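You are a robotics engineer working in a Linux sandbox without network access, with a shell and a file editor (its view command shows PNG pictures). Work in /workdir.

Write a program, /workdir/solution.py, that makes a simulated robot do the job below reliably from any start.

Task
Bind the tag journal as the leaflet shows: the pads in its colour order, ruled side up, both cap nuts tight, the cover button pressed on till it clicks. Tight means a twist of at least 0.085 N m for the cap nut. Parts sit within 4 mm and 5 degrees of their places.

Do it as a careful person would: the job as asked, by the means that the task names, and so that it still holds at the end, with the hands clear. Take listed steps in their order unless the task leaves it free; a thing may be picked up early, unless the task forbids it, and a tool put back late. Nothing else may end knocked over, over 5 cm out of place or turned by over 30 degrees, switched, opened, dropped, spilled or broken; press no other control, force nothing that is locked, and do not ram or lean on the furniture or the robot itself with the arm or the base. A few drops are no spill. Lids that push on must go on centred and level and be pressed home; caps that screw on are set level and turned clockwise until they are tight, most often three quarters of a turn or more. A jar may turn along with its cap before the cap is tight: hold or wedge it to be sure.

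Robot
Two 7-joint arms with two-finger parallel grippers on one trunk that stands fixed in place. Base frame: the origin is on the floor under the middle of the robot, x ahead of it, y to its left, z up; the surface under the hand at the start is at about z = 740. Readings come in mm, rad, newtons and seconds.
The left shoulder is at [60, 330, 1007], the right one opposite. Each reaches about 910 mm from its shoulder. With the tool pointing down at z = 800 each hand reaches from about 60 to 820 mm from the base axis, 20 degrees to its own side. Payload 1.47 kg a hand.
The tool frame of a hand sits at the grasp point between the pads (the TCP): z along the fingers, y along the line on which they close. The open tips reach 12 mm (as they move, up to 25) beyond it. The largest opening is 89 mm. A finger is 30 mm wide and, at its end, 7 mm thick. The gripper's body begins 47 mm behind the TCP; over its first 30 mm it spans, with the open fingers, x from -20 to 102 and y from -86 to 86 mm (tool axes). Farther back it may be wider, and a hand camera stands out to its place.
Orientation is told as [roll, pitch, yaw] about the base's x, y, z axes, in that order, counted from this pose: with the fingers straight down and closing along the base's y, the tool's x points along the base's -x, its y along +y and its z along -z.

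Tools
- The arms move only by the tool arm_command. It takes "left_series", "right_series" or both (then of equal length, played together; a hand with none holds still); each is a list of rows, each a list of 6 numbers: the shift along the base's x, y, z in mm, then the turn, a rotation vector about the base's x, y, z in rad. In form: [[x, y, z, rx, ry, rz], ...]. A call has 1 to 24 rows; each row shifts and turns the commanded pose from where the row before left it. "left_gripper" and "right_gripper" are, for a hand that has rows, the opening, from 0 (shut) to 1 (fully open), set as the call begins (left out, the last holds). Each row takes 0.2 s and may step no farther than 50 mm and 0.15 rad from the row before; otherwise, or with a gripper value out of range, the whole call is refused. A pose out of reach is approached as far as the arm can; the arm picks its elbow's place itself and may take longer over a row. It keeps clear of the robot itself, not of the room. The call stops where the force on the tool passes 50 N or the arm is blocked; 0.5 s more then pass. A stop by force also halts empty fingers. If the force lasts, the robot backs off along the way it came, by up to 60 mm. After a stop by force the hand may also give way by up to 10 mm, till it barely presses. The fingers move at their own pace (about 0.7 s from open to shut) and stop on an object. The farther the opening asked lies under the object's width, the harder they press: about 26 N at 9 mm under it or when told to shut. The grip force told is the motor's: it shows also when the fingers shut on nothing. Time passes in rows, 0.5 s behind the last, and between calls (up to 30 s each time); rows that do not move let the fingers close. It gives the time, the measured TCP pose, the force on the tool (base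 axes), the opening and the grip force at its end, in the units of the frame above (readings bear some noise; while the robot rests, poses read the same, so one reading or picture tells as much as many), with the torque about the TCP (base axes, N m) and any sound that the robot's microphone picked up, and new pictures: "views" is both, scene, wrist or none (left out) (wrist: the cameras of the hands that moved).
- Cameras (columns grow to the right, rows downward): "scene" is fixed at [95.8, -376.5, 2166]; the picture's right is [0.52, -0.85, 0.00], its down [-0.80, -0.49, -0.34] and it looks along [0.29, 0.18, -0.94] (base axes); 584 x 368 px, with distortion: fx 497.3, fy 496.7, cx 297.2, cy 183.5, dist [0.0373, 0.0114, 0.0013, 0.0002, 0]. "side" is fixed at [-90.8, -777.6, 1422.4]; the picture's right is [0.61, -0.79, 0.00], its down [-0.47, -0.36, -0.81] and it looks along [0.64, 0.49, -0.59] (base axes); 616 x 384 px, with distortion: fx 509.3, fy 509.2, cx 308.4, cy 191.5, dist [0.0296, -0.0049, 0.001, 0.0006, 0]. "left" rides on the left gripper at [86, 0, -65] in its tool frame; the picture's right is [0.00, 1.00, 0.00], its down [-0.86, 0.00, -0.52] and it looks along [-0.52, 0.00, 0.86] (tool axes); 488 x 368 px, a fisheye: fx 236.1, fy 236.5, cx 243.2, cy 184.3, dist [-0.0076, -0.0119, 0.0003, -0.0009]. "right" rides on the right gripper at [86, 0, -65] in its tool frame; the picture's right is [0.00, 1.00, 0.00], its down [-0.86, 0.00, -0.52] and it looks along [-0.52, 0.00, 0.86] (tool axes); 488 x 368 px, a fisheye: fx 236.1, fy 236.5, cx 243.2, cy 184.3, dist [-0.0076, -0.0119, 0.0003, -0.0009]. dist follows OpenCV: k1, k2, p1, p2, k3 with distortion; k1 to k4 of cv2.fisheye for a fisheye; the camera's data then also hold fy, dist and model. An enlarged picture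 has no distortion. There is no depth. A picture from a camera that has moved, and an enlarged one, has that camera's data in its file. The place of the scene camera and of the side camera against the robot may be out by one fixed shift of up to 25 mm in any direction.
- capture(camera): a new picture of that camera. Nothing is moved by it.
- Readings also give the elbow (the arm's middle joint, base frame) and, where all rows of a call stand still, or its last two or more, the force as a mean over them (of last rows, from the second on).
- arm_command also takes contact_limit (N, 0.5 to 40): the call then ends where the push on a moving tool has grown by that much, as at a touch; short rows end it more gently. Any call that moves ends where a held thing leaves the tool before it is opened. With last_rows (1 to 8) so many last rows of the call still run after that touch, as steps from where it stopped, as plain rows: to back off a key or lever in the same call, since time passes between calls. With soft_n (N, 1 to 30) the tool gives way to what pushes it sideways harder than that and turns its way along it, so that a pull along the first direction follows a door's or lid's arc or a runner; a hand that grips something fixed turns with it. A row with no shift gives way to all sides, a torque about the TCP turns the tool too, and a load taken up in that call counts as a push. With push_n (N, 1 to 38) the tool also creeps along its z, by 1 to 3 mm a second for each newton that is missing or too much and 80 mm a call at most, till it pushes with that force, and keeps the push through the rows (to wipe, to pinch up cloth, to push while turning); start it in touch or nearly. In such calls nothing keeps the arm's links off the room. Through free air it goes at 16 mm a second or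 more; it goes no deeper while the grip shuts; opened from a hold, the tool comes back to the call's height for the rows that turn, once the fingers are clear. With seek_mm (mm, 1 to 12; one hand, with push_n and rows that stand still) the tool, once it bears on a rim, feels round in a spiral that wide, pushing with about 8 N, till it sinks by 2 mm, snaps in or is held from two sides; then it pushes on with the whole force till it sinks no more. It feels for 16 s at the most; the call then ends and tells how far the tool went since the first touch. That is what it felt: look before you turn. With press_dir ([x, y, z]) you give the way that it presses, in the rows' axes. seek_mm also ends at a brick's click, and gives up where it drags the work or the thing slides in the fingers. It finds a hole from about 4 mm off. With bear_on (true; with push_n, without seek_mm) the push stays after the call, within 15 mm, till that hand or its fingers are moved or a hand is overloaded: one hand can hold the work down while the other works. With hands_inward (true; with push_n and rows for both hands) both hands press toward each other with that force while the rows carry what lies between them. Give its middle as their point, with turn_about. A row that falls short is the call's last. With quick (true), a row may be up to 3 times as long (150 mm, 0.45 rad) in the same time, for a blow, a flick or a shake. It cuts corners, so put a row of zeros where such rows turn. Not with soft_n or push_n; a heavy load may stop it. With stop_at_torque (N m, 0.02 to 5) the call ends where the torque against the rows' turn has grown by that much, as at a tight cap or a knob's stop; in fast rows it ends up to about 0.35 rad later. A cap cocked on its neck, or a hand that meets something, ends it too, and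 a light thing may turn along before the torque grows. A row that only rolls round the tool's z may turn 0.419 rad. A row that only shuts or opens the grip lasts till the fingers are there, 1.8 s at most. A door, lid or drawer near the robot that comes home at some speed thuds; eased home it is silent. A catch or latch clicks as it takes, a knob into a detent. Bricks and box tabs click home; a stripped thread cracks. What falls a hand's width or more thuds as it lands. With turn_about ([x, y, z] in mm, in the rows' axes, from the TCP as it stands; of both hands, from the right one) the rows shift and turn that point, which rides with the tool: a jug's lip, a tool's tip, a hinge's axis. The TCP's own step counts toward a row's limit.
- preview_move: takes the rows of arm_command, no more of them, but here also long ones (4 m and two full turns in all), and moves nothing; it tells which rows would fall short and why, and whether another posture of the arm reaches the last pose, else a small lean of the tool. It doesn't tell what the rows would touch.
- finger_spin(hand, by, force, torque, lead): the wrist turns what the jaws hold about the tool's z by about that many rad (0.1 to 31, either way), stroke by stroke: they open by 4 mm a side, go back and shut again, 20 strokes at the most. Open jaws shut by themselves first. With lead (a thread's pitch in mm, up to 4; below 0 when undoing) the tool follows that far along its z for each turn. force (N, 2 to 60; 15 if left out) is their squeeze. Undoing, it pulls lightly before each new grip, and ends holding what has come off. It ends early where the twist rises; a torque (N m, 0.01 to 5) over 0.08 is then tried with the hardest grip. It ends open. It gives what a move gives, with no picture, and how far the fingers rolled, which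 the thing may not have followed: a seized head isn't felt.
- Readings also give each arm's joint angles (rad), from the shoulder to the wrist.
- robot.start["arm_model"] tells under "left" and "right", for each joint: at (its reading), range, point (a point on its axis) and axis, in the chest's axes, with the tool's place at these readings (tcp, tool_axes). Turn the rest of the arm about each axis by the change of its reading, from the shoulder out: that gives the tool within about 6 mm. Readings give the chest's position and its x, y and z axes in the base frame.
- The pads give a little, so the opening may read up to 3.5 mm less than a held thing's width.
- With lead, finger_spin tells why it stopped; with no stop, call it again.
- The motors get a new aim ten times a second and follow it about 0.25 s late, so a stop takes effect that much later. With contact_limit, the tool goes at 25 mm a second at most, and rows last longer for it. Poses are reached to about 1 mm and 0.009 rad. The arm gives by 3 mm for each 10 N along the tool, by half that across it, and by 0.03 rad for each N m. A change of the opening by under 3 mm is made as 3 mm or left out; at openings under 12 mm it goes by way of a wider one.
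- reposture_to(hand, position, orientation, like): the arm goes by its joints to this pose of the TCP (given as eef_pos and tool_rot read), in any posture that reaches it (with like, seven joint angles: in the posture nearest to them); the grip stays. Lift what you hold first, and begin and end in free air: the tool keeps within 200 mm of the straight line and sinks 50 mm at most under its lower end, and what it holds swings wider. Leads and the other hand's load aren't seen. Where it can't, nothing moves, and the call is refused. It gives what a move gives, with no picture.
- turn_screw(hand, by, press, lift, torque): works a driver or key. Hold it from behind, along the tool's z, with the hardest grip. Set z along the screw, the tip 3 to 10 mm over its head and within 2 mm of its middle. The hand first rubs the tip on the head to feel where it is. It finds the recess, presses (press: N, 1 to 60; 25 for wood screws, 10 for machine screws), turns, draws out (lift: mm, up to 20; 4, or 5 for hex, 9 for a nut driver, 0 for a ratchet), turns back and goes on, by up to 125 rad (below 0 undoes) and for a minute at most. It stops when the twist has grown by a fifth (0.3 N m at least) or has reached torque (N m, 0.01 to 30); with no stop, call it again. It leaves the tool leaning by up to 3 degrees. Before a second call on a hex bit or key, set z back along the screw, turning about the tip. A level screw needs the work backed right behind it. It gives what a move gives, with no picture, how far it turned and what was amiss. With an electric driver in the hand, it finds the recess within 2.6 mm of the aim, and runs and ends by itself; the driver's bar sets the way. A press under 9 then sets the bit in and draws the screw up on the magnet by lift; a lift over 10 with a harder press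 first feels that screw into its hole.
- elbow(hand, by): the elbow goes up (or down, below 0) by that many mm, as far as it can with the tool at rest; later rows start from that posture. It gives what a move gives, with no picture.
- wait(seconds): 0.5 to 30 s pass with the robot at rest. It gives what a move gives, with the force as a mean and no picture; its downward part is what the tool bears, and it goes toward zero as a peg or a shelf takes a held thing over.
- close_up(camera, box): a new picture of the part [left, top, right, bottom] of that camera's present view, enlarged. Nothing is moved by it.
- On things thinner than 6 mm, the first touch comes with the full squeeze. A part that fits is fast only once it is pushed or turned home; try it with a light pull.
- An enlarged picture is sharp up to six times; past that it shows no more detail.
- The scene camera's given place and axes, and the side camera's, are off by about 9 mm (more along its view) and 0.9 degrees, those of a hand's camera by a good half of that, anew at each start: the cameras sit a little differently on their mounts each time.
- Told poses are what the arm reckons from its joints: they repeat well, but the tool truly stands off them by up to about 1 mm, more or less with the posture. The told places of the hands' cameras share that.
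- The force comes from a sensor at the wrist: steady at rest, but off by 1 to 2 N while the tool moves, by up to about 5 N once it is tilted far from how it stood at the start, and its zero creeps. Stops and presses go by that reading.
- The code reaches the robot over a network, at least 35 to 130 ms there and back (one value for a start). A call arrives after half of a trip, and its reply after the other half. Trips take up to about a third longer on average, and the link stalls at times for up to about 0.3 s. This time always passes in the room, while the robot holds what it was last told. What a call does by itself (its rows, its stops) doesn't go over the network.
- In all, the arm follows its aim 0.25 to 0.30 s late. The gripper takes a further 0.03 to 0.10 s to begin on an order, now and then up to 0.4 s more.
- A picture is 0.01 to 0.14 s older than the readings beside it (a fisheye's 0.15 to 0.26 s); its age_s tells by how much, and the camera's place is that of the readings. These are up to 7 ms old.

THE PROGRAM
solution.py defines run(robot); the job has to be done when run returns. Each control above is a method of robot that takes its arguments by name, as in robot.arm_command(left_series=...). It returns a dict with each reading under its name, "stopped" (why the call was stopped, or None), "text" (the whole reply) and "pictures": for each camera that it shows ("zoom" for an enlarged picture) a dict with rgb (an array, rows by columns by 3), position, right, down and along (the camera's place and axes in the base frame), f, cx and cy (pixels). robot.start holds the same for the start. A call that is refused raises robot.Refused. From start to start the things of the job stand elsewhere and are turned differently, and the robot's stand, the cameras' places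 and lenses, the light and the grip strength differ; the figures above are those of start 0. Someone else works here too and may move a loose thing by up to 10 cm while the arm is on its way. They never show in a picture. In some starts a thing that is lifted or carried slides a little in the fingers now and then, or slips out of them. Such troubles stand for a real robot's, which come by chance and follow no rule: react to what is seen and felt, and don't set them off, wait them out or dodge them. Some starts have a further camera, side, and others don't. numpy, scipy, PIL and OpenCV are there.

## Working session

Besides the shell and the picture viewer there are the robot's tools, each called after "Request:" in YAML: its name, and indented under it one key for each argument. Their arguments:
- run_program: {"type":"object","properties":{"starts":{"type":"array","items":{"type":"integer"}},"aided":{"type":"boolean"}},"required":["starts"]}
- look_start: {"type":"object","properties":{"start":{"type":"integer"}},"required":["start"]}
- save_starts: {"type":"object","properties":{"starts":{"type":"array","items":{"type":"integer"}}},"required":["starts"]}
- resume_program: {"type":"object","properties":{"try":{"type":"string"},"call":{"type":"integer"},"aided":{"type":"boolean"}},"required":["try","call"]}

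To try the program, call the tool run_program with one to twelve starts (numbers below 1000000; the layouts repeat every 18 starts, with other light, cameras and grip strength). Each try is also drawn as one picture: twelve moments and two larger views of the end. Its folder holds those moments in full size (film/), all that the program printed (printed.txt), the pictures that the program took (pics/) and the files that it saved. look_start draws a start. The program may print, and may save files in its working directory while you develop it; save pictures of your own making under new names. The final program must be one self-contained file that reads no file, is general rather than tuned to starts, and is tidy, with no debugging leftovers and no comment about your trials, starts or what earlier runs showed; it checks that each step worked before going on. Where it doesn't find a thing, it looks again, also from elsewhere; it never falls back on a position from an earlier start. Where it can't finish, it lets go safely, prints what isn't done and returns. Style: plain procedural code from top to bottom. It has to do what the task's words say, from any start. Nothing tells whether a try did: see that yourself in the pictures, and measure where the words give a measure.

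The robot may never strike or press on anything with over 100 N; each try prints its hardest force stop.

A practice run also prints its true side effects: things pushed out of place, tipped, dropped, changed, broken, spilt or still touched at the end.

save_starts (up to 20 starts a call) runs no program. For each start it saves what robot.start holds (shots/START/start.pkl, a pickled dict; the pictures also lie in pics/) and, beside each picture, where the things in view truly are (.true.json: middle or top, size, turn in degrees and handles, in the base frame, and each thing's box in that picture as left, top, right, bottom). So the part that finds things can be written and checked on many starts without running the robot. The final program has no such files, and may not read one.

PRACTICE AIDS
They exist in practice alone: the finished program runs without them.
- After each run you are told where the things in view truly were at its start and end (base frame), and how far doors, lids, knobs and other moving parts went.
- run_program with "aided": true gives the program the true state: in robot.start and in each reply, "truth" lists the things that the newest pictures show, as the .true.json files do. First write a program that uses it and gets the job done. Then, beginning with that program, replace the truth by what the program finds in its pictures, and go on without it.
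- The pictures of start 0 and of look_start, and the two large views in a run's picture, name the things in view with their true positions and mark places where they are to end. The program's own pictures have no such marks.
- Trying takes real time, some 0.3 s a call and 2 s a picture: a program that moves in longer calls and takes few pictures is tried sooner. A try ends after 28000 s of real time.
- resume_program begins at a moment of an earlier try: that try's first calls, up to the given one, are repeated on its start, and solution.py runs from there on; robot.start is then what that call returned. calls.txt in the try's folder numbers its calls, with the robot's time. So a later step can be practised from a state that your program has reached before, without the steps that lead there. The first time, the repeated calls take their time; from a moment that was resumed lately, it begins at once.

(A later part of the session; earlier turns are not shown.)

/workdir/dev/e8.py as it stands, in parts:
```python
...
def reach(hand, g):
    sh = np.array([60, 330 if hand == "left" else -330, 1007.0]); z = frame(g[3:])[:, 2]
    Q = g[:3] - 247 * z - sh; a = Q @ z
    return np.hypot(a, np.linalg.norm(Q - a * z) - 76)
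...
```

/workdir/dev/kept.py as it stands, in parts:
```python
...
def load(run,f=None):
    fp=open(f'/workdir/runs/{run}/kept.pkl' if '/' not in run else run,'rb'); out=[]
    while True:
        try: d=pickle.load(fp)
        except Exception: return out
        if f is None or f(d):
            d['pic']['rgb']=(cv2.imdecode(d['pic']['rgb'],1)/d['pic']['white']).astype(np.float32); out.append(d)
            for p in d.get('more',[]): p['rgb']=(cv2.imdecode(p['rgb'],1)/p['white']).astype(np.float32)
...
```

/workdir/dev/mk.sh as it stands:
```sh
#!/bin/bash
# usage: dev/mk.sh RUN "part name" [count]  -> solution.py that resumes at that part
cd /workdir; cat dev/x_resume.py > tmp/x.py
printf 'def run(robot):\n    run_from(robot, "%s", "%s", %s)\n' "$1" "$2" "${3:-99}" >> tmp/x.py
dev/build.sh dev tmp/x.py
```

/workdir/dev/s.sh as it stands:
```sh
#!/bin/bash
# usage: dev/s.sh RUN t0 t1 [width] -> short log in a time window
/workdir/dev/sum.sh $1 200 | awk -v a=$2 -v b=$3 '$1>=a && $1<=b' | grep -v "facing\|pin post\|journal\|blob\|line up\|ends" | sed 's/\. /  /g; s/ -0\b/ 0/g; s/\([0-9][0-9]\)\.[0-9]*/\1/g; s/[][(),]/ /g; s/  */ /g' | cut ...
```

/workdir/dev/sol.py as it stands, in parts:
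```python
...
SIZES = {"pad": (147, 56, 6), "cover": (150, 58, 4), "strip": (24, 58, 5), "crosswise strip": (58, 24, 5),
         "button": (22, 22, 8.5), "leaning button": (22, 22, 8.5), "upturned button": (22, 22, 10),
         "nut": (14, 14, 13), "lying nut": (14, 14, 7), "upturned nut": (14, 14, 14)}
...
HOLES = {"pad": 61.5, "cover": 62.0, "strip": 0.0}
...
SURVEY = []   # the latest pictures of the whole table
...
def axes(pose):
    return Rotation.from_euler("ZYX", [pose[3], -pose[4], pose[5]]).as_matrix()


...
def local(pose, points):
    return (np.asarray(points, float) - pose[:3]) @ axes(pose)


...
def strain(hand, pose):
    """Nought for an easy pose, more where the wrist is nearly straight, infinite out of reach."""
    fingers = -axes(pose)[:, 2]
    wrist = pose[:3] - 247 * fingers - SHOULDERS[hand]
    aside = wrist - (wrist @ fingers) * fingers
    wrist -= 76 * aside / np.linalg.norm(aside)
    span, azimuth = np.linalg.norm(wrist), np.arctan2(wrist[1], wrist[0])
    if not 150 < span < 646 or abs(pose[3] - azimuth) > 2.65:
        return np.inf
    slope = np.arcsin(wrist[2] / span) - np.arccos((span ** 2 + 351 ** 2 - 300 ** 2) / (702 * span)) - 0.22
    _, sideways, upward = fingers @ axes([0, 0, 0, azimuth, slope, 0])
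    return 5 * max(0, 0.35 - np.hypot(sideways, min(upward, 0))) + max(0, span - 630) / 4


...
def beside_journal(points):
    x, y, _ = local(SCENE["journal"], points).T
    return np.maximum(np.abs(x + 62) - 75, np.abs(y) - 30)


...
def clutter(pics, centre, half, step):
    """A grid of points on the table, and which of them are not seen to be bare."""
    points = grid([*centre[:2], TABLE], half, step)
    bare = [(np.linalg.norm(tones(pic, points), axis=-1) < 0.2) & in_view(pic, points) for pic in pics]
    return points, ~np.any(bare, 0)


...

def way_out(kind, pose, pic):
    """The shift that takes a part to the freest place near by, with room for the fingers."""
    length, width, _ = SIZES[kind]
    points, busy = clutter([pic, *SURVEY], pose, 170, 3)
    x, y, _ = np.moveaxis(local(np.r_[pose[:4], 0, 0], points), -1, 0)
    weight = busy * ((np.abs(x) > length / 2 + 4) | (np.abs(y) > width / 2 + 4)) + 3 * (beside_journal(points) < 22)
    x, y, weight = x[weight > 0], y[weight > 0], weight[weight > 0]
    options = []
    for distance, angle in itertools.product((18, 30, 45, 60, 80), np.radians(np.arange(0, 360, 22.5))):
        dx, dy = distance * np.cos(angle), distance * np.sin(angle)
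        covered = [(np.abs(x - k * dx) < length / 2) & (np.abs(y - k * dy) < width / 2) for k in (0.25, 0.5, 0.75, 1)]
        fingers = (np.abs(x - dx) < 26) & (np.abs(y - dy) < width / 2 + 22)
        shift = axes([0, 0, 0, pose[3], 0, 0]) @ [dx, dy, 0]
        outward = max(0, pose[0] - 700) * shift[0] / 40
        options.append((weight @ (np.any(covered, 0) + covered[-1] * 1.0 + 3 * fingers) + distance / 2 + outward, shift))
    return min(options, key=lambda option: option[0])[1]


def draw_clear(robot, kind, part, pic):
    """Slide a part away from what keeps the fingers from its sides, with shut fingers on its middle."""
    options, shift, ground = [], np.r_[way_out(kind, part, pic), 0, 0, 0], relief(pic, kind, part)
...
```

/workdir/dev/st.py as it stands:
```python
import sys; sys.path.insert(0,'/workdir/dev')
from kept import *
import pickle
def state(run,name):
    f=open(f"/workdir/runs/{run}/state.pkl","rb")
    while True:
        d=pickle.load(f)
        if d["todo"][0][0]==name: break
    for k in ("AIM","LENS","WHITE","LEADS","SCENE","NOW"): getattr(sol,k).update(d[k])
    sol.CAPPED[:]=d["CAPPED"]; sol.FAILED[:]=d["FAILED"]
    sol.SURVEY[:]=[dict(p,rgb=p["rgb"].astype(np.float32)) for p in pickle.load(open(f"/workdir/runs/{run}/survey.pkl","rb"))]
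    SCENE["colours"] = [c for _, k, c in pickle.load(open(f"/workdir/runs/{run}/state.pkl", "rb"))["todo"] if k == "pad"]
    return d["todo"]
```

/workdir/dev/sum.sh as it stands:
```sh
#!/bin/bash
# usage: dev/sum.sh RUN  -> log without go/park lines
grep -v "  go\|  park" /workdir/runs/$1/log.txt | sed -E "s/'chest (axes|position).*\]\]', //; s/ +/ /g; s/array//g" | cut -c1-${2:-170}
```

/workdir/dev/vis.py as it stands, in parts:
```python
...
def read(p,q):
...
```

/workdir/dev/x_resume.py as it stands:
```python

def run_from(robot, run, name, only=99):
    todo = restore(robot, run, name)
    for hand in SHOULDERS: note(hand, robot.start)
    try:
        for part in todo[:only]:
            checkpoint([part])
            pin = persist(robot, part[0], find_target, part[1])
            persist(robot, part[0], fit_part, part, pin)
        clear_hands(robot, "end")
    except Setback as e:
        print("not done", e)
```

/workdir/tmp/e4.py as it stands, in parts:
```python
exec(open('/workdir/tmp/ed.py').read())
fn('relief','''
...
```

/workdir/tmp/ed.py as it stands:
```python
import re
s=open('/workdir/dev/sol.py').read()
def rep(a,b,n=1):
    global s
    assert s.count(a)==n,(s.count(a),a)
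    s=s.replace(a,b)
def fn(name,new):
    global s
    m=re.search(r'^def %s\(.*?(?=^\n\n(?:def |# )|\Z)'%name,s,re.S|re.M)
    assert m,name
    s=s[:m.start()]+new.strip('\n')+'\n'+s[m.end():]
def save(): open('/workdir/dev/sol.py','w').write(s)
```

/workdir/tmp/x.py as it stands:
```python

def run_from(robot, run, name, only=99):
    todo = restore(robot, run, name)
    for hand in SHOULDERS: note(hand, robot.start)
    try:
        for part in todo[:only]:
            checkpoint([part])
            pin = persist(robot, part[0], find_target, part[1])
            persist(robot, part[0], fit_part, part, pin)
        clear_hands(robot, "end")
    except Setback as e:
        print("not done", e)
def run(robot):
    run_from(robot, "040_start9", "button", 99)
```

View /workdir/tmp/m.png

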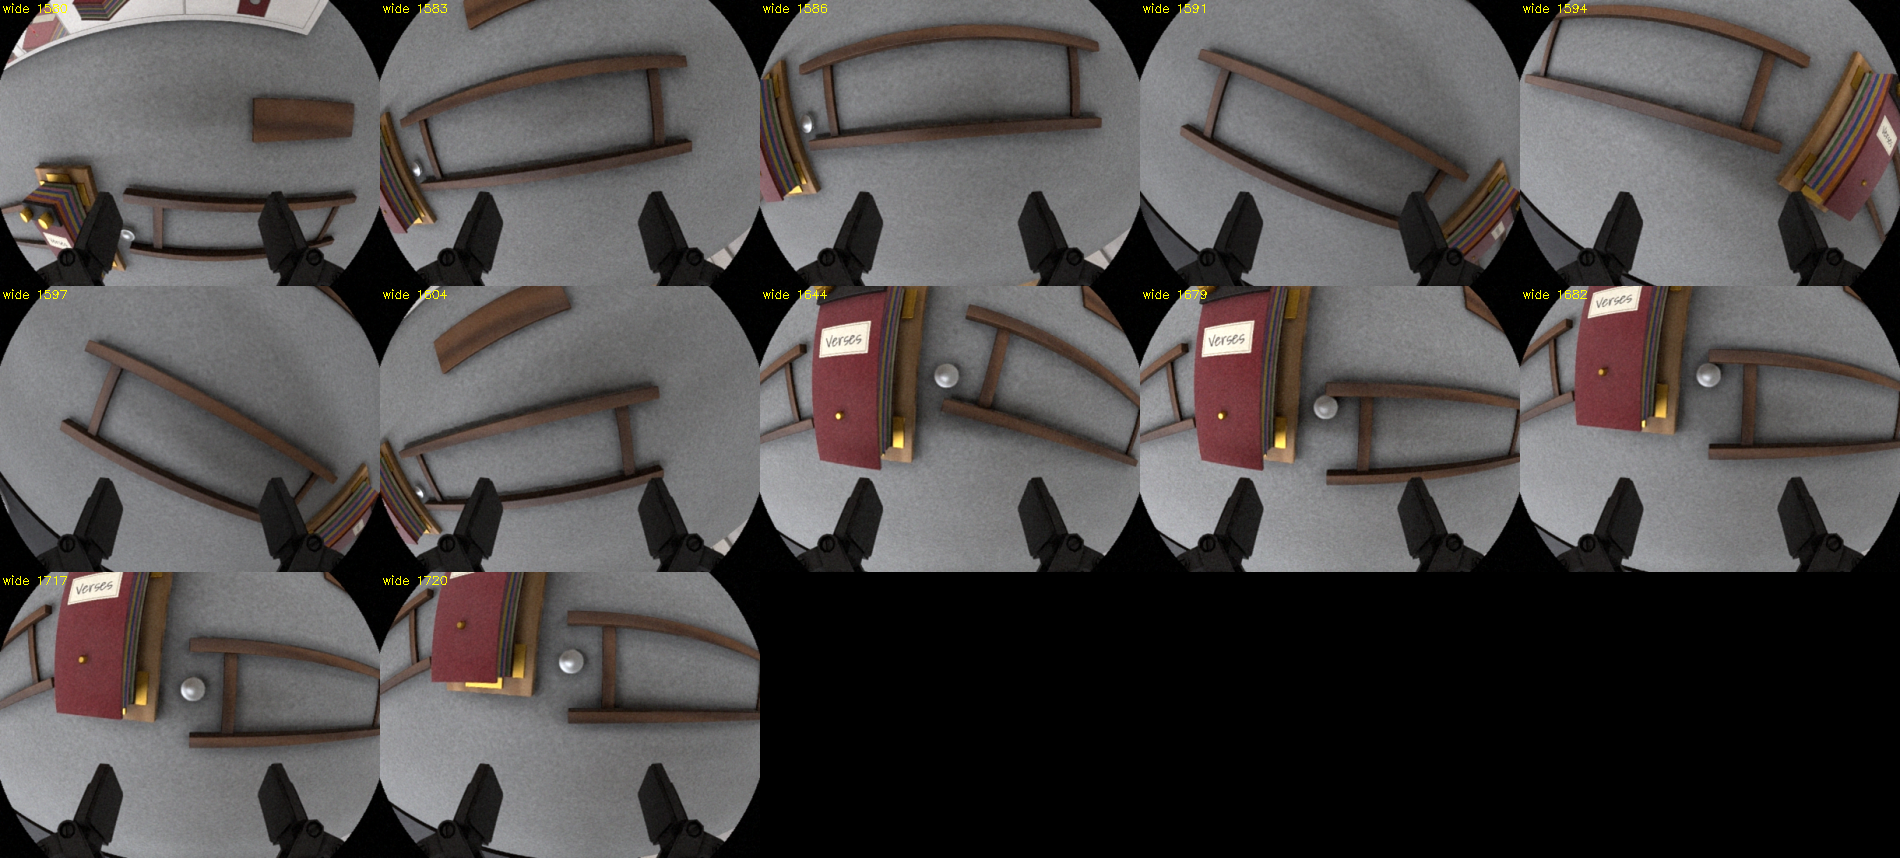

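```bash
cd /workdir; awk '$1>=345 && $1<=425' runs/040_start9/log.txt | grep -v "facing\|pin post\|journal" | sed 's/\. /  /g; s/[][(),]/ /g; s/  */ /g' | cut -c1-190
```

```text
345 go right 570.3 -201 840.7 -0 -0 0 -0.64 0.58 0.99 1.95 -0.6 0.94 0.65 56.1 -0.1 -0.3 -0.3 None 
345 line up 0.19 -0.11 45.13 -0 -0 0. 
348 go right 569.9 -200.9 795.4 -0 -0 0 -0.57 0.65 0.9 1.97 -0.67 0.85 0.7 56.1 0.1 -0.1 0.8 stopped in row 11 right hand : the force on the tool changed by as much as was asked; the command
348 lower -0.28 True
349 go right 569.9 -200.9 795.5 -0 -0 0 -0.57 0.65 0.9 1.97 -0.67 0.85 0.7 56.1 0.0 0.0 0.8 None 
350 go right 569.9 -200.9 795.5 -0 -0 0 -0.57 0.65 0.9 1.97 -0.67 0.85 0.7 66.0 0.1 -0.2 0.4 None 
351 go right 569.9 -200.9 821.1 -0 -0 0 -0.6 0.6 0.94 1.97 -0.62 0.9 0.67 66.0 0.0 -0.3 -0.1 None 
353 go right 569.6 -201.3 875.1 -0 -0 0 -0.66 0.5 1.02 1.93 -0.51 0.99 0.6 88.7 -0.2 -0.3 -0.1 None 
355 go right 496.7 -201.4 901.6 0 0.25 -0 -1.66 0.25 1.98 2.42 -0.52 0.65 0.7 88.7 -0.1 -0.5 -0.1 None 
355 inspect pad 4 566.83 -200.96 782 array 566.83 -200.96 782 0 0.85 
355 measure pad 566.35 -201.24 778.85 0.01 0.01 0 0.98 
355 seated pad -0.48 -0.28 -1.15 0.01 0.01 0 
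355 PART pad 5
357 go right 540.8 -217.9 885.3 -0 -0 -0 -0.86 0.42 1.19 2.05 -0.48 0.98 0.58 88.7 -0.1 -0.3 0.1 None 
359 go right 541.2 -181.9 885.1 -0 -0 -0 -0.74 0.45 1.15 2.01 -0.5 1 0.65 88.7 0.0 -0.3 0.0 None 
364 go right 469.7 -559.7 876.1 -0.21 0.25 -0 -2.1 0.42 1.57 2.38 -0.61 0.6 0.1 88.7 -0.2 -0.2 0.2 None 
364 inspect pad 5 538.09 -574.81 756 array 538.09 -574.81 756 -0.21 0.91 
364 measure pad 538.92 -575.63 759.03 -0.19 -0 -0 1. 
364 grasp pad 0.05 right 542.39 -576.27 775.2 -0.19 -0 -0 True
367 go right 542.2 -576.5 825.6 -0.19 -0 0 -1.33 0.68 0.99 1.89 -0.69 0.97 0.17 67.9 0.1 -0.2 0.0 None 
370 go right 542.4 -576.3 774.7 -0.19 -0 0 -1.28 0.77 0.91 1.89 -0.79 0.89 0.22 67.9 -0.1 -0.3 0.1 None 
372 go right 542.4 -576.3 774.8 -0.19 -0 0 -1.28 0.77 0.91 1.9 -0.79 0.89 0.22 56.1 -0.1 -0.1 0.3 None 
372 pick pad right 542.39 -576.27 775.2 -0.19 -0 -0 -0.5 56.1
373 go right 532.6 -550.1 799.3 -0.17 -0 0 -1.34 0.69 1 1.98 -0.75 0.9 0.24 56.1 -0.5 -0.4 -0.7 None 
373 DROP pad 532.6 -550.1 799.3 -0.17 -0 0 
374 go right 533 -550 799.6 -0.17 -0 0 -1.34 0.69 1 1.98 -0.74 0.9 0.24 62.0 -0.2 -0.4 0.1 None 
374 SETBACK pad 5 forced drop
376 go right 533.3 -549.7 935.3 -0.17 -0 0 -1.5 0.49 1.24 1.86 -0.5 1.16 0.09 62.0 -0.2 -0.3 -0.1 None 
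378 park right 380.2 -540.1 1020.9 0 -0 -0 -0.53 -0.32 -0.04 2.21 -0.02 1.25 -0.56 None
381 go right 463 -537.7 875.3 -0.17 0.25 0 -0.47 -0.05 -0.02 2.47 0.17 0.49 -0.47 88.7 -0.6 -0.6 -0.1 None 
381 inspect pad 5 532.89 -549.88 756 array 528.89 -549.88 756 -0.16 0.91 
381 measure pad 529.43 -549.57 759.23 -0.16 0 0 1. 
381 grasp pad 3.22 right 459.35 -537.93 775.27 -0.16 0 0 False
383 go right 459.2 -538.1 824.5 -0.17 0 0 -0.47 0.15 -0.02 2.31 0.01 0.68 -0.32 67.9 -0.4 -0.5 0.1 None 
387 go right 458.9 -537.7 774.7 -0.16 0 -0 -0.46 0.28 -0.02 2.32 0.01 0.54 -0.32 67.9 -0.6 -0.7 0.9 None 
388 go right 459 -537.5 775 -0.16 0 0 -0.46 0.28 -0.02 2.32 0.01 0.54 -0.33 56.1 -0.2 0.3 1.0 None 
388 pick pad right 459.35 -537.93 775.27 -0.16 0 0 -0.57 56.1
392 go right 285.6 -285.5 791.7 0.69 -0 0 0.01 -0.5 0.26 3.08 0.24 0.56 -0.66 56.1 -0.3 -0.3 -0.5 None 
394 go right 285.6 -285.5 762.3 0.71 0 -0 0 -0.32 0.28 3.09 0.24 0.37 -0.66 56.1 -0.1 -0.4 0.2 stopped in row 8 right hand : the force on the tool passed its limit at 50 N the readings are f
394 SETBACK pad 5 stopped in row 8 right hand : the force on the tool passed its limit at 50 N the readings are from after the stop 
397 go right 268.8 -239.5 791.7 0 -0 0 0.05 -0.54 0.51 3.07 0.46 0.6 0.1 56.1 -0.1 -0.3 -0.3 None 
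399 go right 269.6 -239.4 762.3 -0 -0 -0 0.03 -0.34 0.55 3.08 0.46 0.4 0.12 56.1 -0.9 -1.2 2.1 stopped in row 8 right hand : the force on the tool changed by as much as was asked; the comman
399 aside right 268.58 -239.34 761.88 0 -0 0 0.42
400 go right 270.1 -239.1 762.3 -0 0 -0 0.03 -0.34 0.55 3.08 0.46 0.4 0.12 56.1 0.1 -0.6 0.8 None 
402 go right 270.1 -239.1 762.3 -0 0 -0 0.03 -0.34 0.55 3.08 0.46 0.4 0.12 66.0 -0.2 -0.3 0.5 None 
403 go right 269.2 -238.6 788 -0 0 -0 0.05 -0.52 0.52 3.07 0.46 0.57 0.12 66.0 -0.3 -0.1 0.2 None 
404 go right 269.5 -239.1 875.1 -0 0 -0 0.04 -0.86 0.41 2.96 0.35 1.03 0.13 88.7 -0.3 -0.1 0.0 None 
406 go right 269.3 -239 934.6 -0 0 -0 0.02 -0.94 0.34 2.82 0.29 1.25 0.14 88.7 -0.2 -0.3 0.0 None 
408 park right 380.2 -538.7 1020.2 0 0 0 -0.53 -0.33 -0.04 2.22 -0.01 1.25 -0.57 None
413 go right 287 -195.1 876.3 -0.71 0.25 0 -0.13 -0.99 0.93 2.89 0.61 0.99 0.9 88.7 -0.5 -0.2 0.2 None 
413 inspect pad 5 340 -240 756. array 344 -240 756 0 0.82 
413 measure pad 341.41 -240.21 745.15 -0 -0 0 1. 
413 grasp pad 0.11 right 344.92 -240.21 761.32 -0 -0 0 True
416 go right 344 -240.4 811.7 -0 -0 -0 -0.28 -0.34 0.66 2.83 0.35 0.61 0.05 67.9 -0.4 -0.1 -0.1 None 
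419 go right 344.5 -241.4 761.2 -0 -0 -0 -0.39 -0.09 0.74 2.86 0.17 0.36 0.19 67.9 -0.1 -0.5 0.3 None 
421 go right 345.1 -240.5 762.2 0 -0 0 -0.39 -0.09 0.73 2.86 0.18 0.36 0.18 56.1 -1.8 -1.1 6.8 None 
421 pick pad right 344.92 -240.21 761.32 -0 -0 0 -0.12 56.1
423 go right 410.5 -200.9 852.1 -0 -0 -0 -0.42 -0.18 0.78 2.55 0.19 0.74 0.21 56.1 -0.3 -0.1 -0.5 None 
```

```bash
cd /workdir; cat > tmp/e5.py <<'E'
exec(open('/workdir/tmp/ed.py').read())
rep('''    """Nought for an easy pose, more where the wrist is nearly straight, infinite out of reach."""''',
'''    """Nought for an easy pose, more where the wrist is straight or the arm folded, infinite out of reach."""''')
rep('''+ max(0, span - 630) / 4''','''+ max(0, span - 630, (190 - span) / 2) / 4''')
fn('way_out','''
def way_out(kind, pose, pic):
    """The shift that takes a part to the freest place near by, with room for the fingers."""
    length, width, _ = SIZES[kind]
    points, busy = clutter([pic, *SURVEY], pose, 170, 3)
    x, y, _ = np.moveaxis(local(np.r_[pose[:4], 0, 0], points), -1, 0)
    weight = busy * ((np.abs(x) > length / 2 + 4) | (np.abs(y) > width / 2 + 4)) + 3 * (beside_journal(points) < 22)
    x, y, weight = x[weight > 0], y[weight > 0], weight[weight > 0]
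    options = []
    for distance, angle in itertools.product((18, 30, 45, 60, 80), np.radians(np.arange(0, 360, 22.5))):
        dx, dy = distance * np.cos(angle), distance * np.sin(angle)
        covered = [(np.abs(x - k * dx) < length / 2) & (np.abs(y - k * dy) < width / 2) for k in np.linspace(0.2, 1, 5)]
        if kind in HOLES:
            cost = np.any(covered, 0) + covered[-1] * 1.0 + 3 * ((np.abs(x - dx) < 26) & (np.abs(y - dy) < width / 2 + 22))
        else:
            cost = 10 * np.any(covered, 0) + (np.hypot(x - dx, y - dy) < width / 2 + 16)
        shift = axes([0, 0, 0, pose[3], 0, 0]) @ [dx, dy, 0]
        options.append((weight @ cost + distance / 2 + max(0, pose[0] - 700) * shift[0] / 40, shift))
    return min(options, key=lambda option: option[0])[1]
''')
save()
E
python3 tmp/e5.py; python3 - <<'E'
exec(open('/workdir/dev/st.py').read())
for run,part,t,c,kind in (("040_start9","button",1507,[617.2,-278.6,748.5],"button"),("040_start9","button",1576,[560.8,-275,748.5],"button"),("040_start13","second cap nut",1130,[586.2,-83.4,753],"nut"),("042_start9","button",1682,[532.2,-274.5,748.5],"button")):
    state(run,part); d=load(run,lambda d:d['tag']=='wide' and abs(d['t']-t)<1.5)[0]
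    print(run,c,way_out(kind,np.array(c+[0,0,0.]),d['pic']))
E
dev/mk.sh 040_start9 button
```

```text
040_start9 [617.2, -278.6, 748.5] [-18.   0.   0.]
040_start9 [560.8, -275, 748.5] [-12.73  12.73   0.  ]
040_start13 [586.2, -83.4, 753] [18.  0.  0.]
042_start9 [532.2, -274.5, 748.5] [-16.63  -6.89   0.  ]
1282 solution.py
```

Request:
resume_program:
  try: "runs/040_start9"
  call: 702

```text
start 9: the program ran to its end; ended at 1818 s after 121 calls; force stops 0; side effects: none; picture: runs/043_start9/film.png
truly, at the start (base frame, mm): paper pad middle [491.0, 92.0, 757.0], turned -77.0 degrees; paper pad middle [573.0, -402.0, 757.0], turned -101.0 degrees; paper pad middle [540.0, -77.0, 757.0], turned -74.0 degrees; paper pad middle [469.0, 177.0, 757.0], turned -77.0 degrees; paper pad middle [539.0, -575.0, 757.0], turned -101.0 degrees; paper pad middle [592.0, -316.0, 757.0], turned -100.0 degrees; paper pad middle [514.0, 7.0, 757.0], turned -77.0 degrees; cover board middle [556.0, -488.0, 758.0], turned -101.0 degrees; binding strip middle [762.0, 108.0, 756.0], turned -63.0 degrees; cap nut middle [698.0, -198.0, 747.0], turned -135.0 degrees; cap nut middle [742.0, -156.0, 747.0], turned 163.0 degrees; cover button middle [726.0, -365.0, 746.0], turned 39.0 degrees; paper rest middle [501.0, 49.0, 747.0], turned -75.0 degrees; back board middle [565.0, -200.0, 783.0], turned -90.0 degrees; paper rest middle [561.0, -444.0, 747.0], turned -101.0 degrees; fittings board middle [778.0, 77.0, 747.0], turned -63.0 degrees
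truly, at the end (base frame, mm): paper pad middle [566.0, -200.0, 759.0], turned -90.0 degrees; paper pad middle [566.0, -200.0, 765.0], turned -90.0 degrees; paper pad middle [567.0, -200.0, 771.0], turned -91.0 degrees; paper pad middle [566.0, -200.0, 777.0], turned -91.0 degrees; paper pad middle [567.0, -200.0, 783.0], turned -91.0 degrees; paper pad middle [567.0, -200.0, 789.0], turned -91.0 degrees; paper pad middle [567.0, -200.0, 795.0], turned -91.0 degrees; cover board middle [566.0, -202.0, 802.0], turned -89.0 degrees; binding strip middle [628.0, -200.0, 804.0], turned 91.0 degrees; cap nut middle [628.0, -218.0, 814.0], turned 119.0 degrees; cap nut middle [628.0, -182.0, 814.0], turned 53.0 degrees; cover button middle [531.0, -203.0, 808.0], turned -43.0 degrees; paper rest middle [554.0, -449.0, 747.0], turned -99.0 degrees; fittings board middle [697.0, -500.0, 743.0], turned -90.0 degrees
button: the fingers did not close on it
button: the fingers did not close on it
button: the fingers did not close on it
button: the fingers did not close on it
```

```bash
cd /workdir; dev/s.sh 043_start9 1640 1800; dev/mk.sh 040_start13 "second cap nut"
```

```text
1644 inspect button 560 -275 748 560 -274 748 0 0.75 579 -203 815 0 0.29 560 -176 815 0 0.17 
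1644 measure button 560 -274 746 0 0 0 1. 
1644 grasp button 5.2 right 560 -274 767 -1.57 0 0 True
1653 pick button right 560 -274 767 -1.57 0 0 11 13
1667 draw 560 -274 773 0.29 0 0 0 -18 0 0 0 0. 560 -291 776 0.29 0 0.01 None
1668 SETBACK button the fingers did not close on it
1677 inspect button 560 -274 748 561 -284 748 0 0.77 580 -220 815 0 0.32 561 -176 815 0 0.16 
1677 measure button 562 -284 747 0 0 0 0.97 
1677 grasp button 5.6 right 562 -284 767 -1.57 0 0 True
1687 pick button right 562 -284 767 -1.57 0 0 11 13
1704 draw 563 -282 777 1.29 0.45 0 6.89 -16 0 0 0 0 569 -298 774 1.29 0.45 0 None
1705 SETBACK button the fingers did not close on it
1714 inspect button 562 -284 748 562 -284 748 0 0.75 579 -203 815 0 0.25 560 -178 815 0 0.12 
1714 measure button 563 -286 747 0 0 0 0.95 
1714 grasp button 5.85 right 563 -286 767 -2.36 0 0 True
1725 pick button right 563 -286 767 -2.36 0 0 11 12
1741 draw 563 -286 773 0.09 0 0 6.89 16 0 0 0 0 569 -269 776 0.09 0 0 None
1742 SETBACK button the fingers did not close on it
1751 inspect button 563 -286 748 567 -275 748 0 0.68 580 -221 815 0 0.3 561 -179 815 0 0.08 
1751 measure button 569 -275 747 0 0 0 1. 
1751 grasp button 2.82 right 569 -275 767 -1.57 0 0 True
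1761 pick button right 569 -275 767 -1.57 0 0 7.64 13
1776 draw 569 -275 773 0.11 0 0 -6.89 -16 0 0 0 0 563 -289 764 0.11 0 0 None
1777 SETBACK button the fingers did not close on it
1786 inspect button 569 -275 748 600 -278 748 0 0.69 581 -221 815 0 0.33 564 -176 815 0 0.15 
1789 inspect button 600 -278 748 600 -278 748 0 0.8 584 -203 815 0 0.3 559 -179 815 0 0.07 
1789 measure button 601 -279 747 0 0 0 1. 
1789 grasp button 2.16 right 601 -279 767 2.09 0 0 True
1799 pick button right 601 -279 767 2.09 0 0 0.46 21
1282 solution.py
```

Request:
resume_program:
  try: "runs/040_start13"
  call: 584

```text
start 13: the program ran to its end; ended at 1554 s after 151 calls; force stops 0; side effects: none; picture: runs/044_start13/film.png
truly, at the start (base frame, mm): paper pad middle [565.0, 147.0, 757.0], turned -78.0 degrees; paper pad middle [613.0, -383.0, 757.0], turned -73.0 degrees; paper pad middle [609.0, -24.0, 757.0], turned -76.0 degrees; paper pad middle [545.0, 232.0, 757.0], turned -78.0 degrees; paper pad middle [665.0, -552.0, 757.0], turned -73.0 degrees; paper pad middle [589.0, -299.0, 757.0], turned -72.0 degrees; paper pad middle [585.0, 61.0, 757.0], turned -78.0 degrees; cover board middle [639.0, -468.0, 758.0], turned -73.0 degrees; binding strip middle [779.0, 232.0, 756.0], turned -97.0 degrees; cap nut middle [777.0, -62.0, 747.0], turned -32.0 degrees; cap nut middle [782.0, -328.0, 747.0], turned 155.0 degrees; cover button middle [823.0, -337.0, 746.0], turned 164.0 degrees; paper rest middle [574.0, 104.0, 747.0], turned -77.0 degrees; back board middle [665.0, -150.0, 783.0], turned -90.0 degrees; paper rest middle [623.0, -427.0, 747.0], turned -73.0 degrees
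truly, at the end (base frame, mm): paper pad middle [666.0, -149.0, 759.0], turned -90.0 degrees; paper pad middle [667.0, -150.0, 765.0], turned -90.0 degrees; paper pad middle [667.0, -149.0, 771.0], turned -91.0 degrees; paper pad middle [666.0, -149.0, 777.0], turned -90.0 degrees; paper pad middle [666.0, -149.0, 783.0], turned -91.0 degrees; paper pad middle [666.0, -149.0, 789.0], turned -91.0 degrees; paper pad middle [666.0, -149.0, 795.0], turned -91.0 degrees; cover board middle [666.0, -149.0, 802.0], turned -91.0 degrees; binding strip middle [727.0, -150.0, 804.0], turned -92.0 degrees; cap nut middle [727.0, -168.0, 814.0], turned -114.0 degrees; cap nut middle [728.0, -132.0, 814.0], turned 156.0 degrees; cover button middle [631.0, -148.0, 808.0], turned -114.0 degrees; paper rest middle [621.0, -427.0, 747.0], turned -72.0 degrees
second cap nut: stopped in row 5 (right hand): the held thing left the tool
second cap nut: it does not sit in the fingers as it should
```

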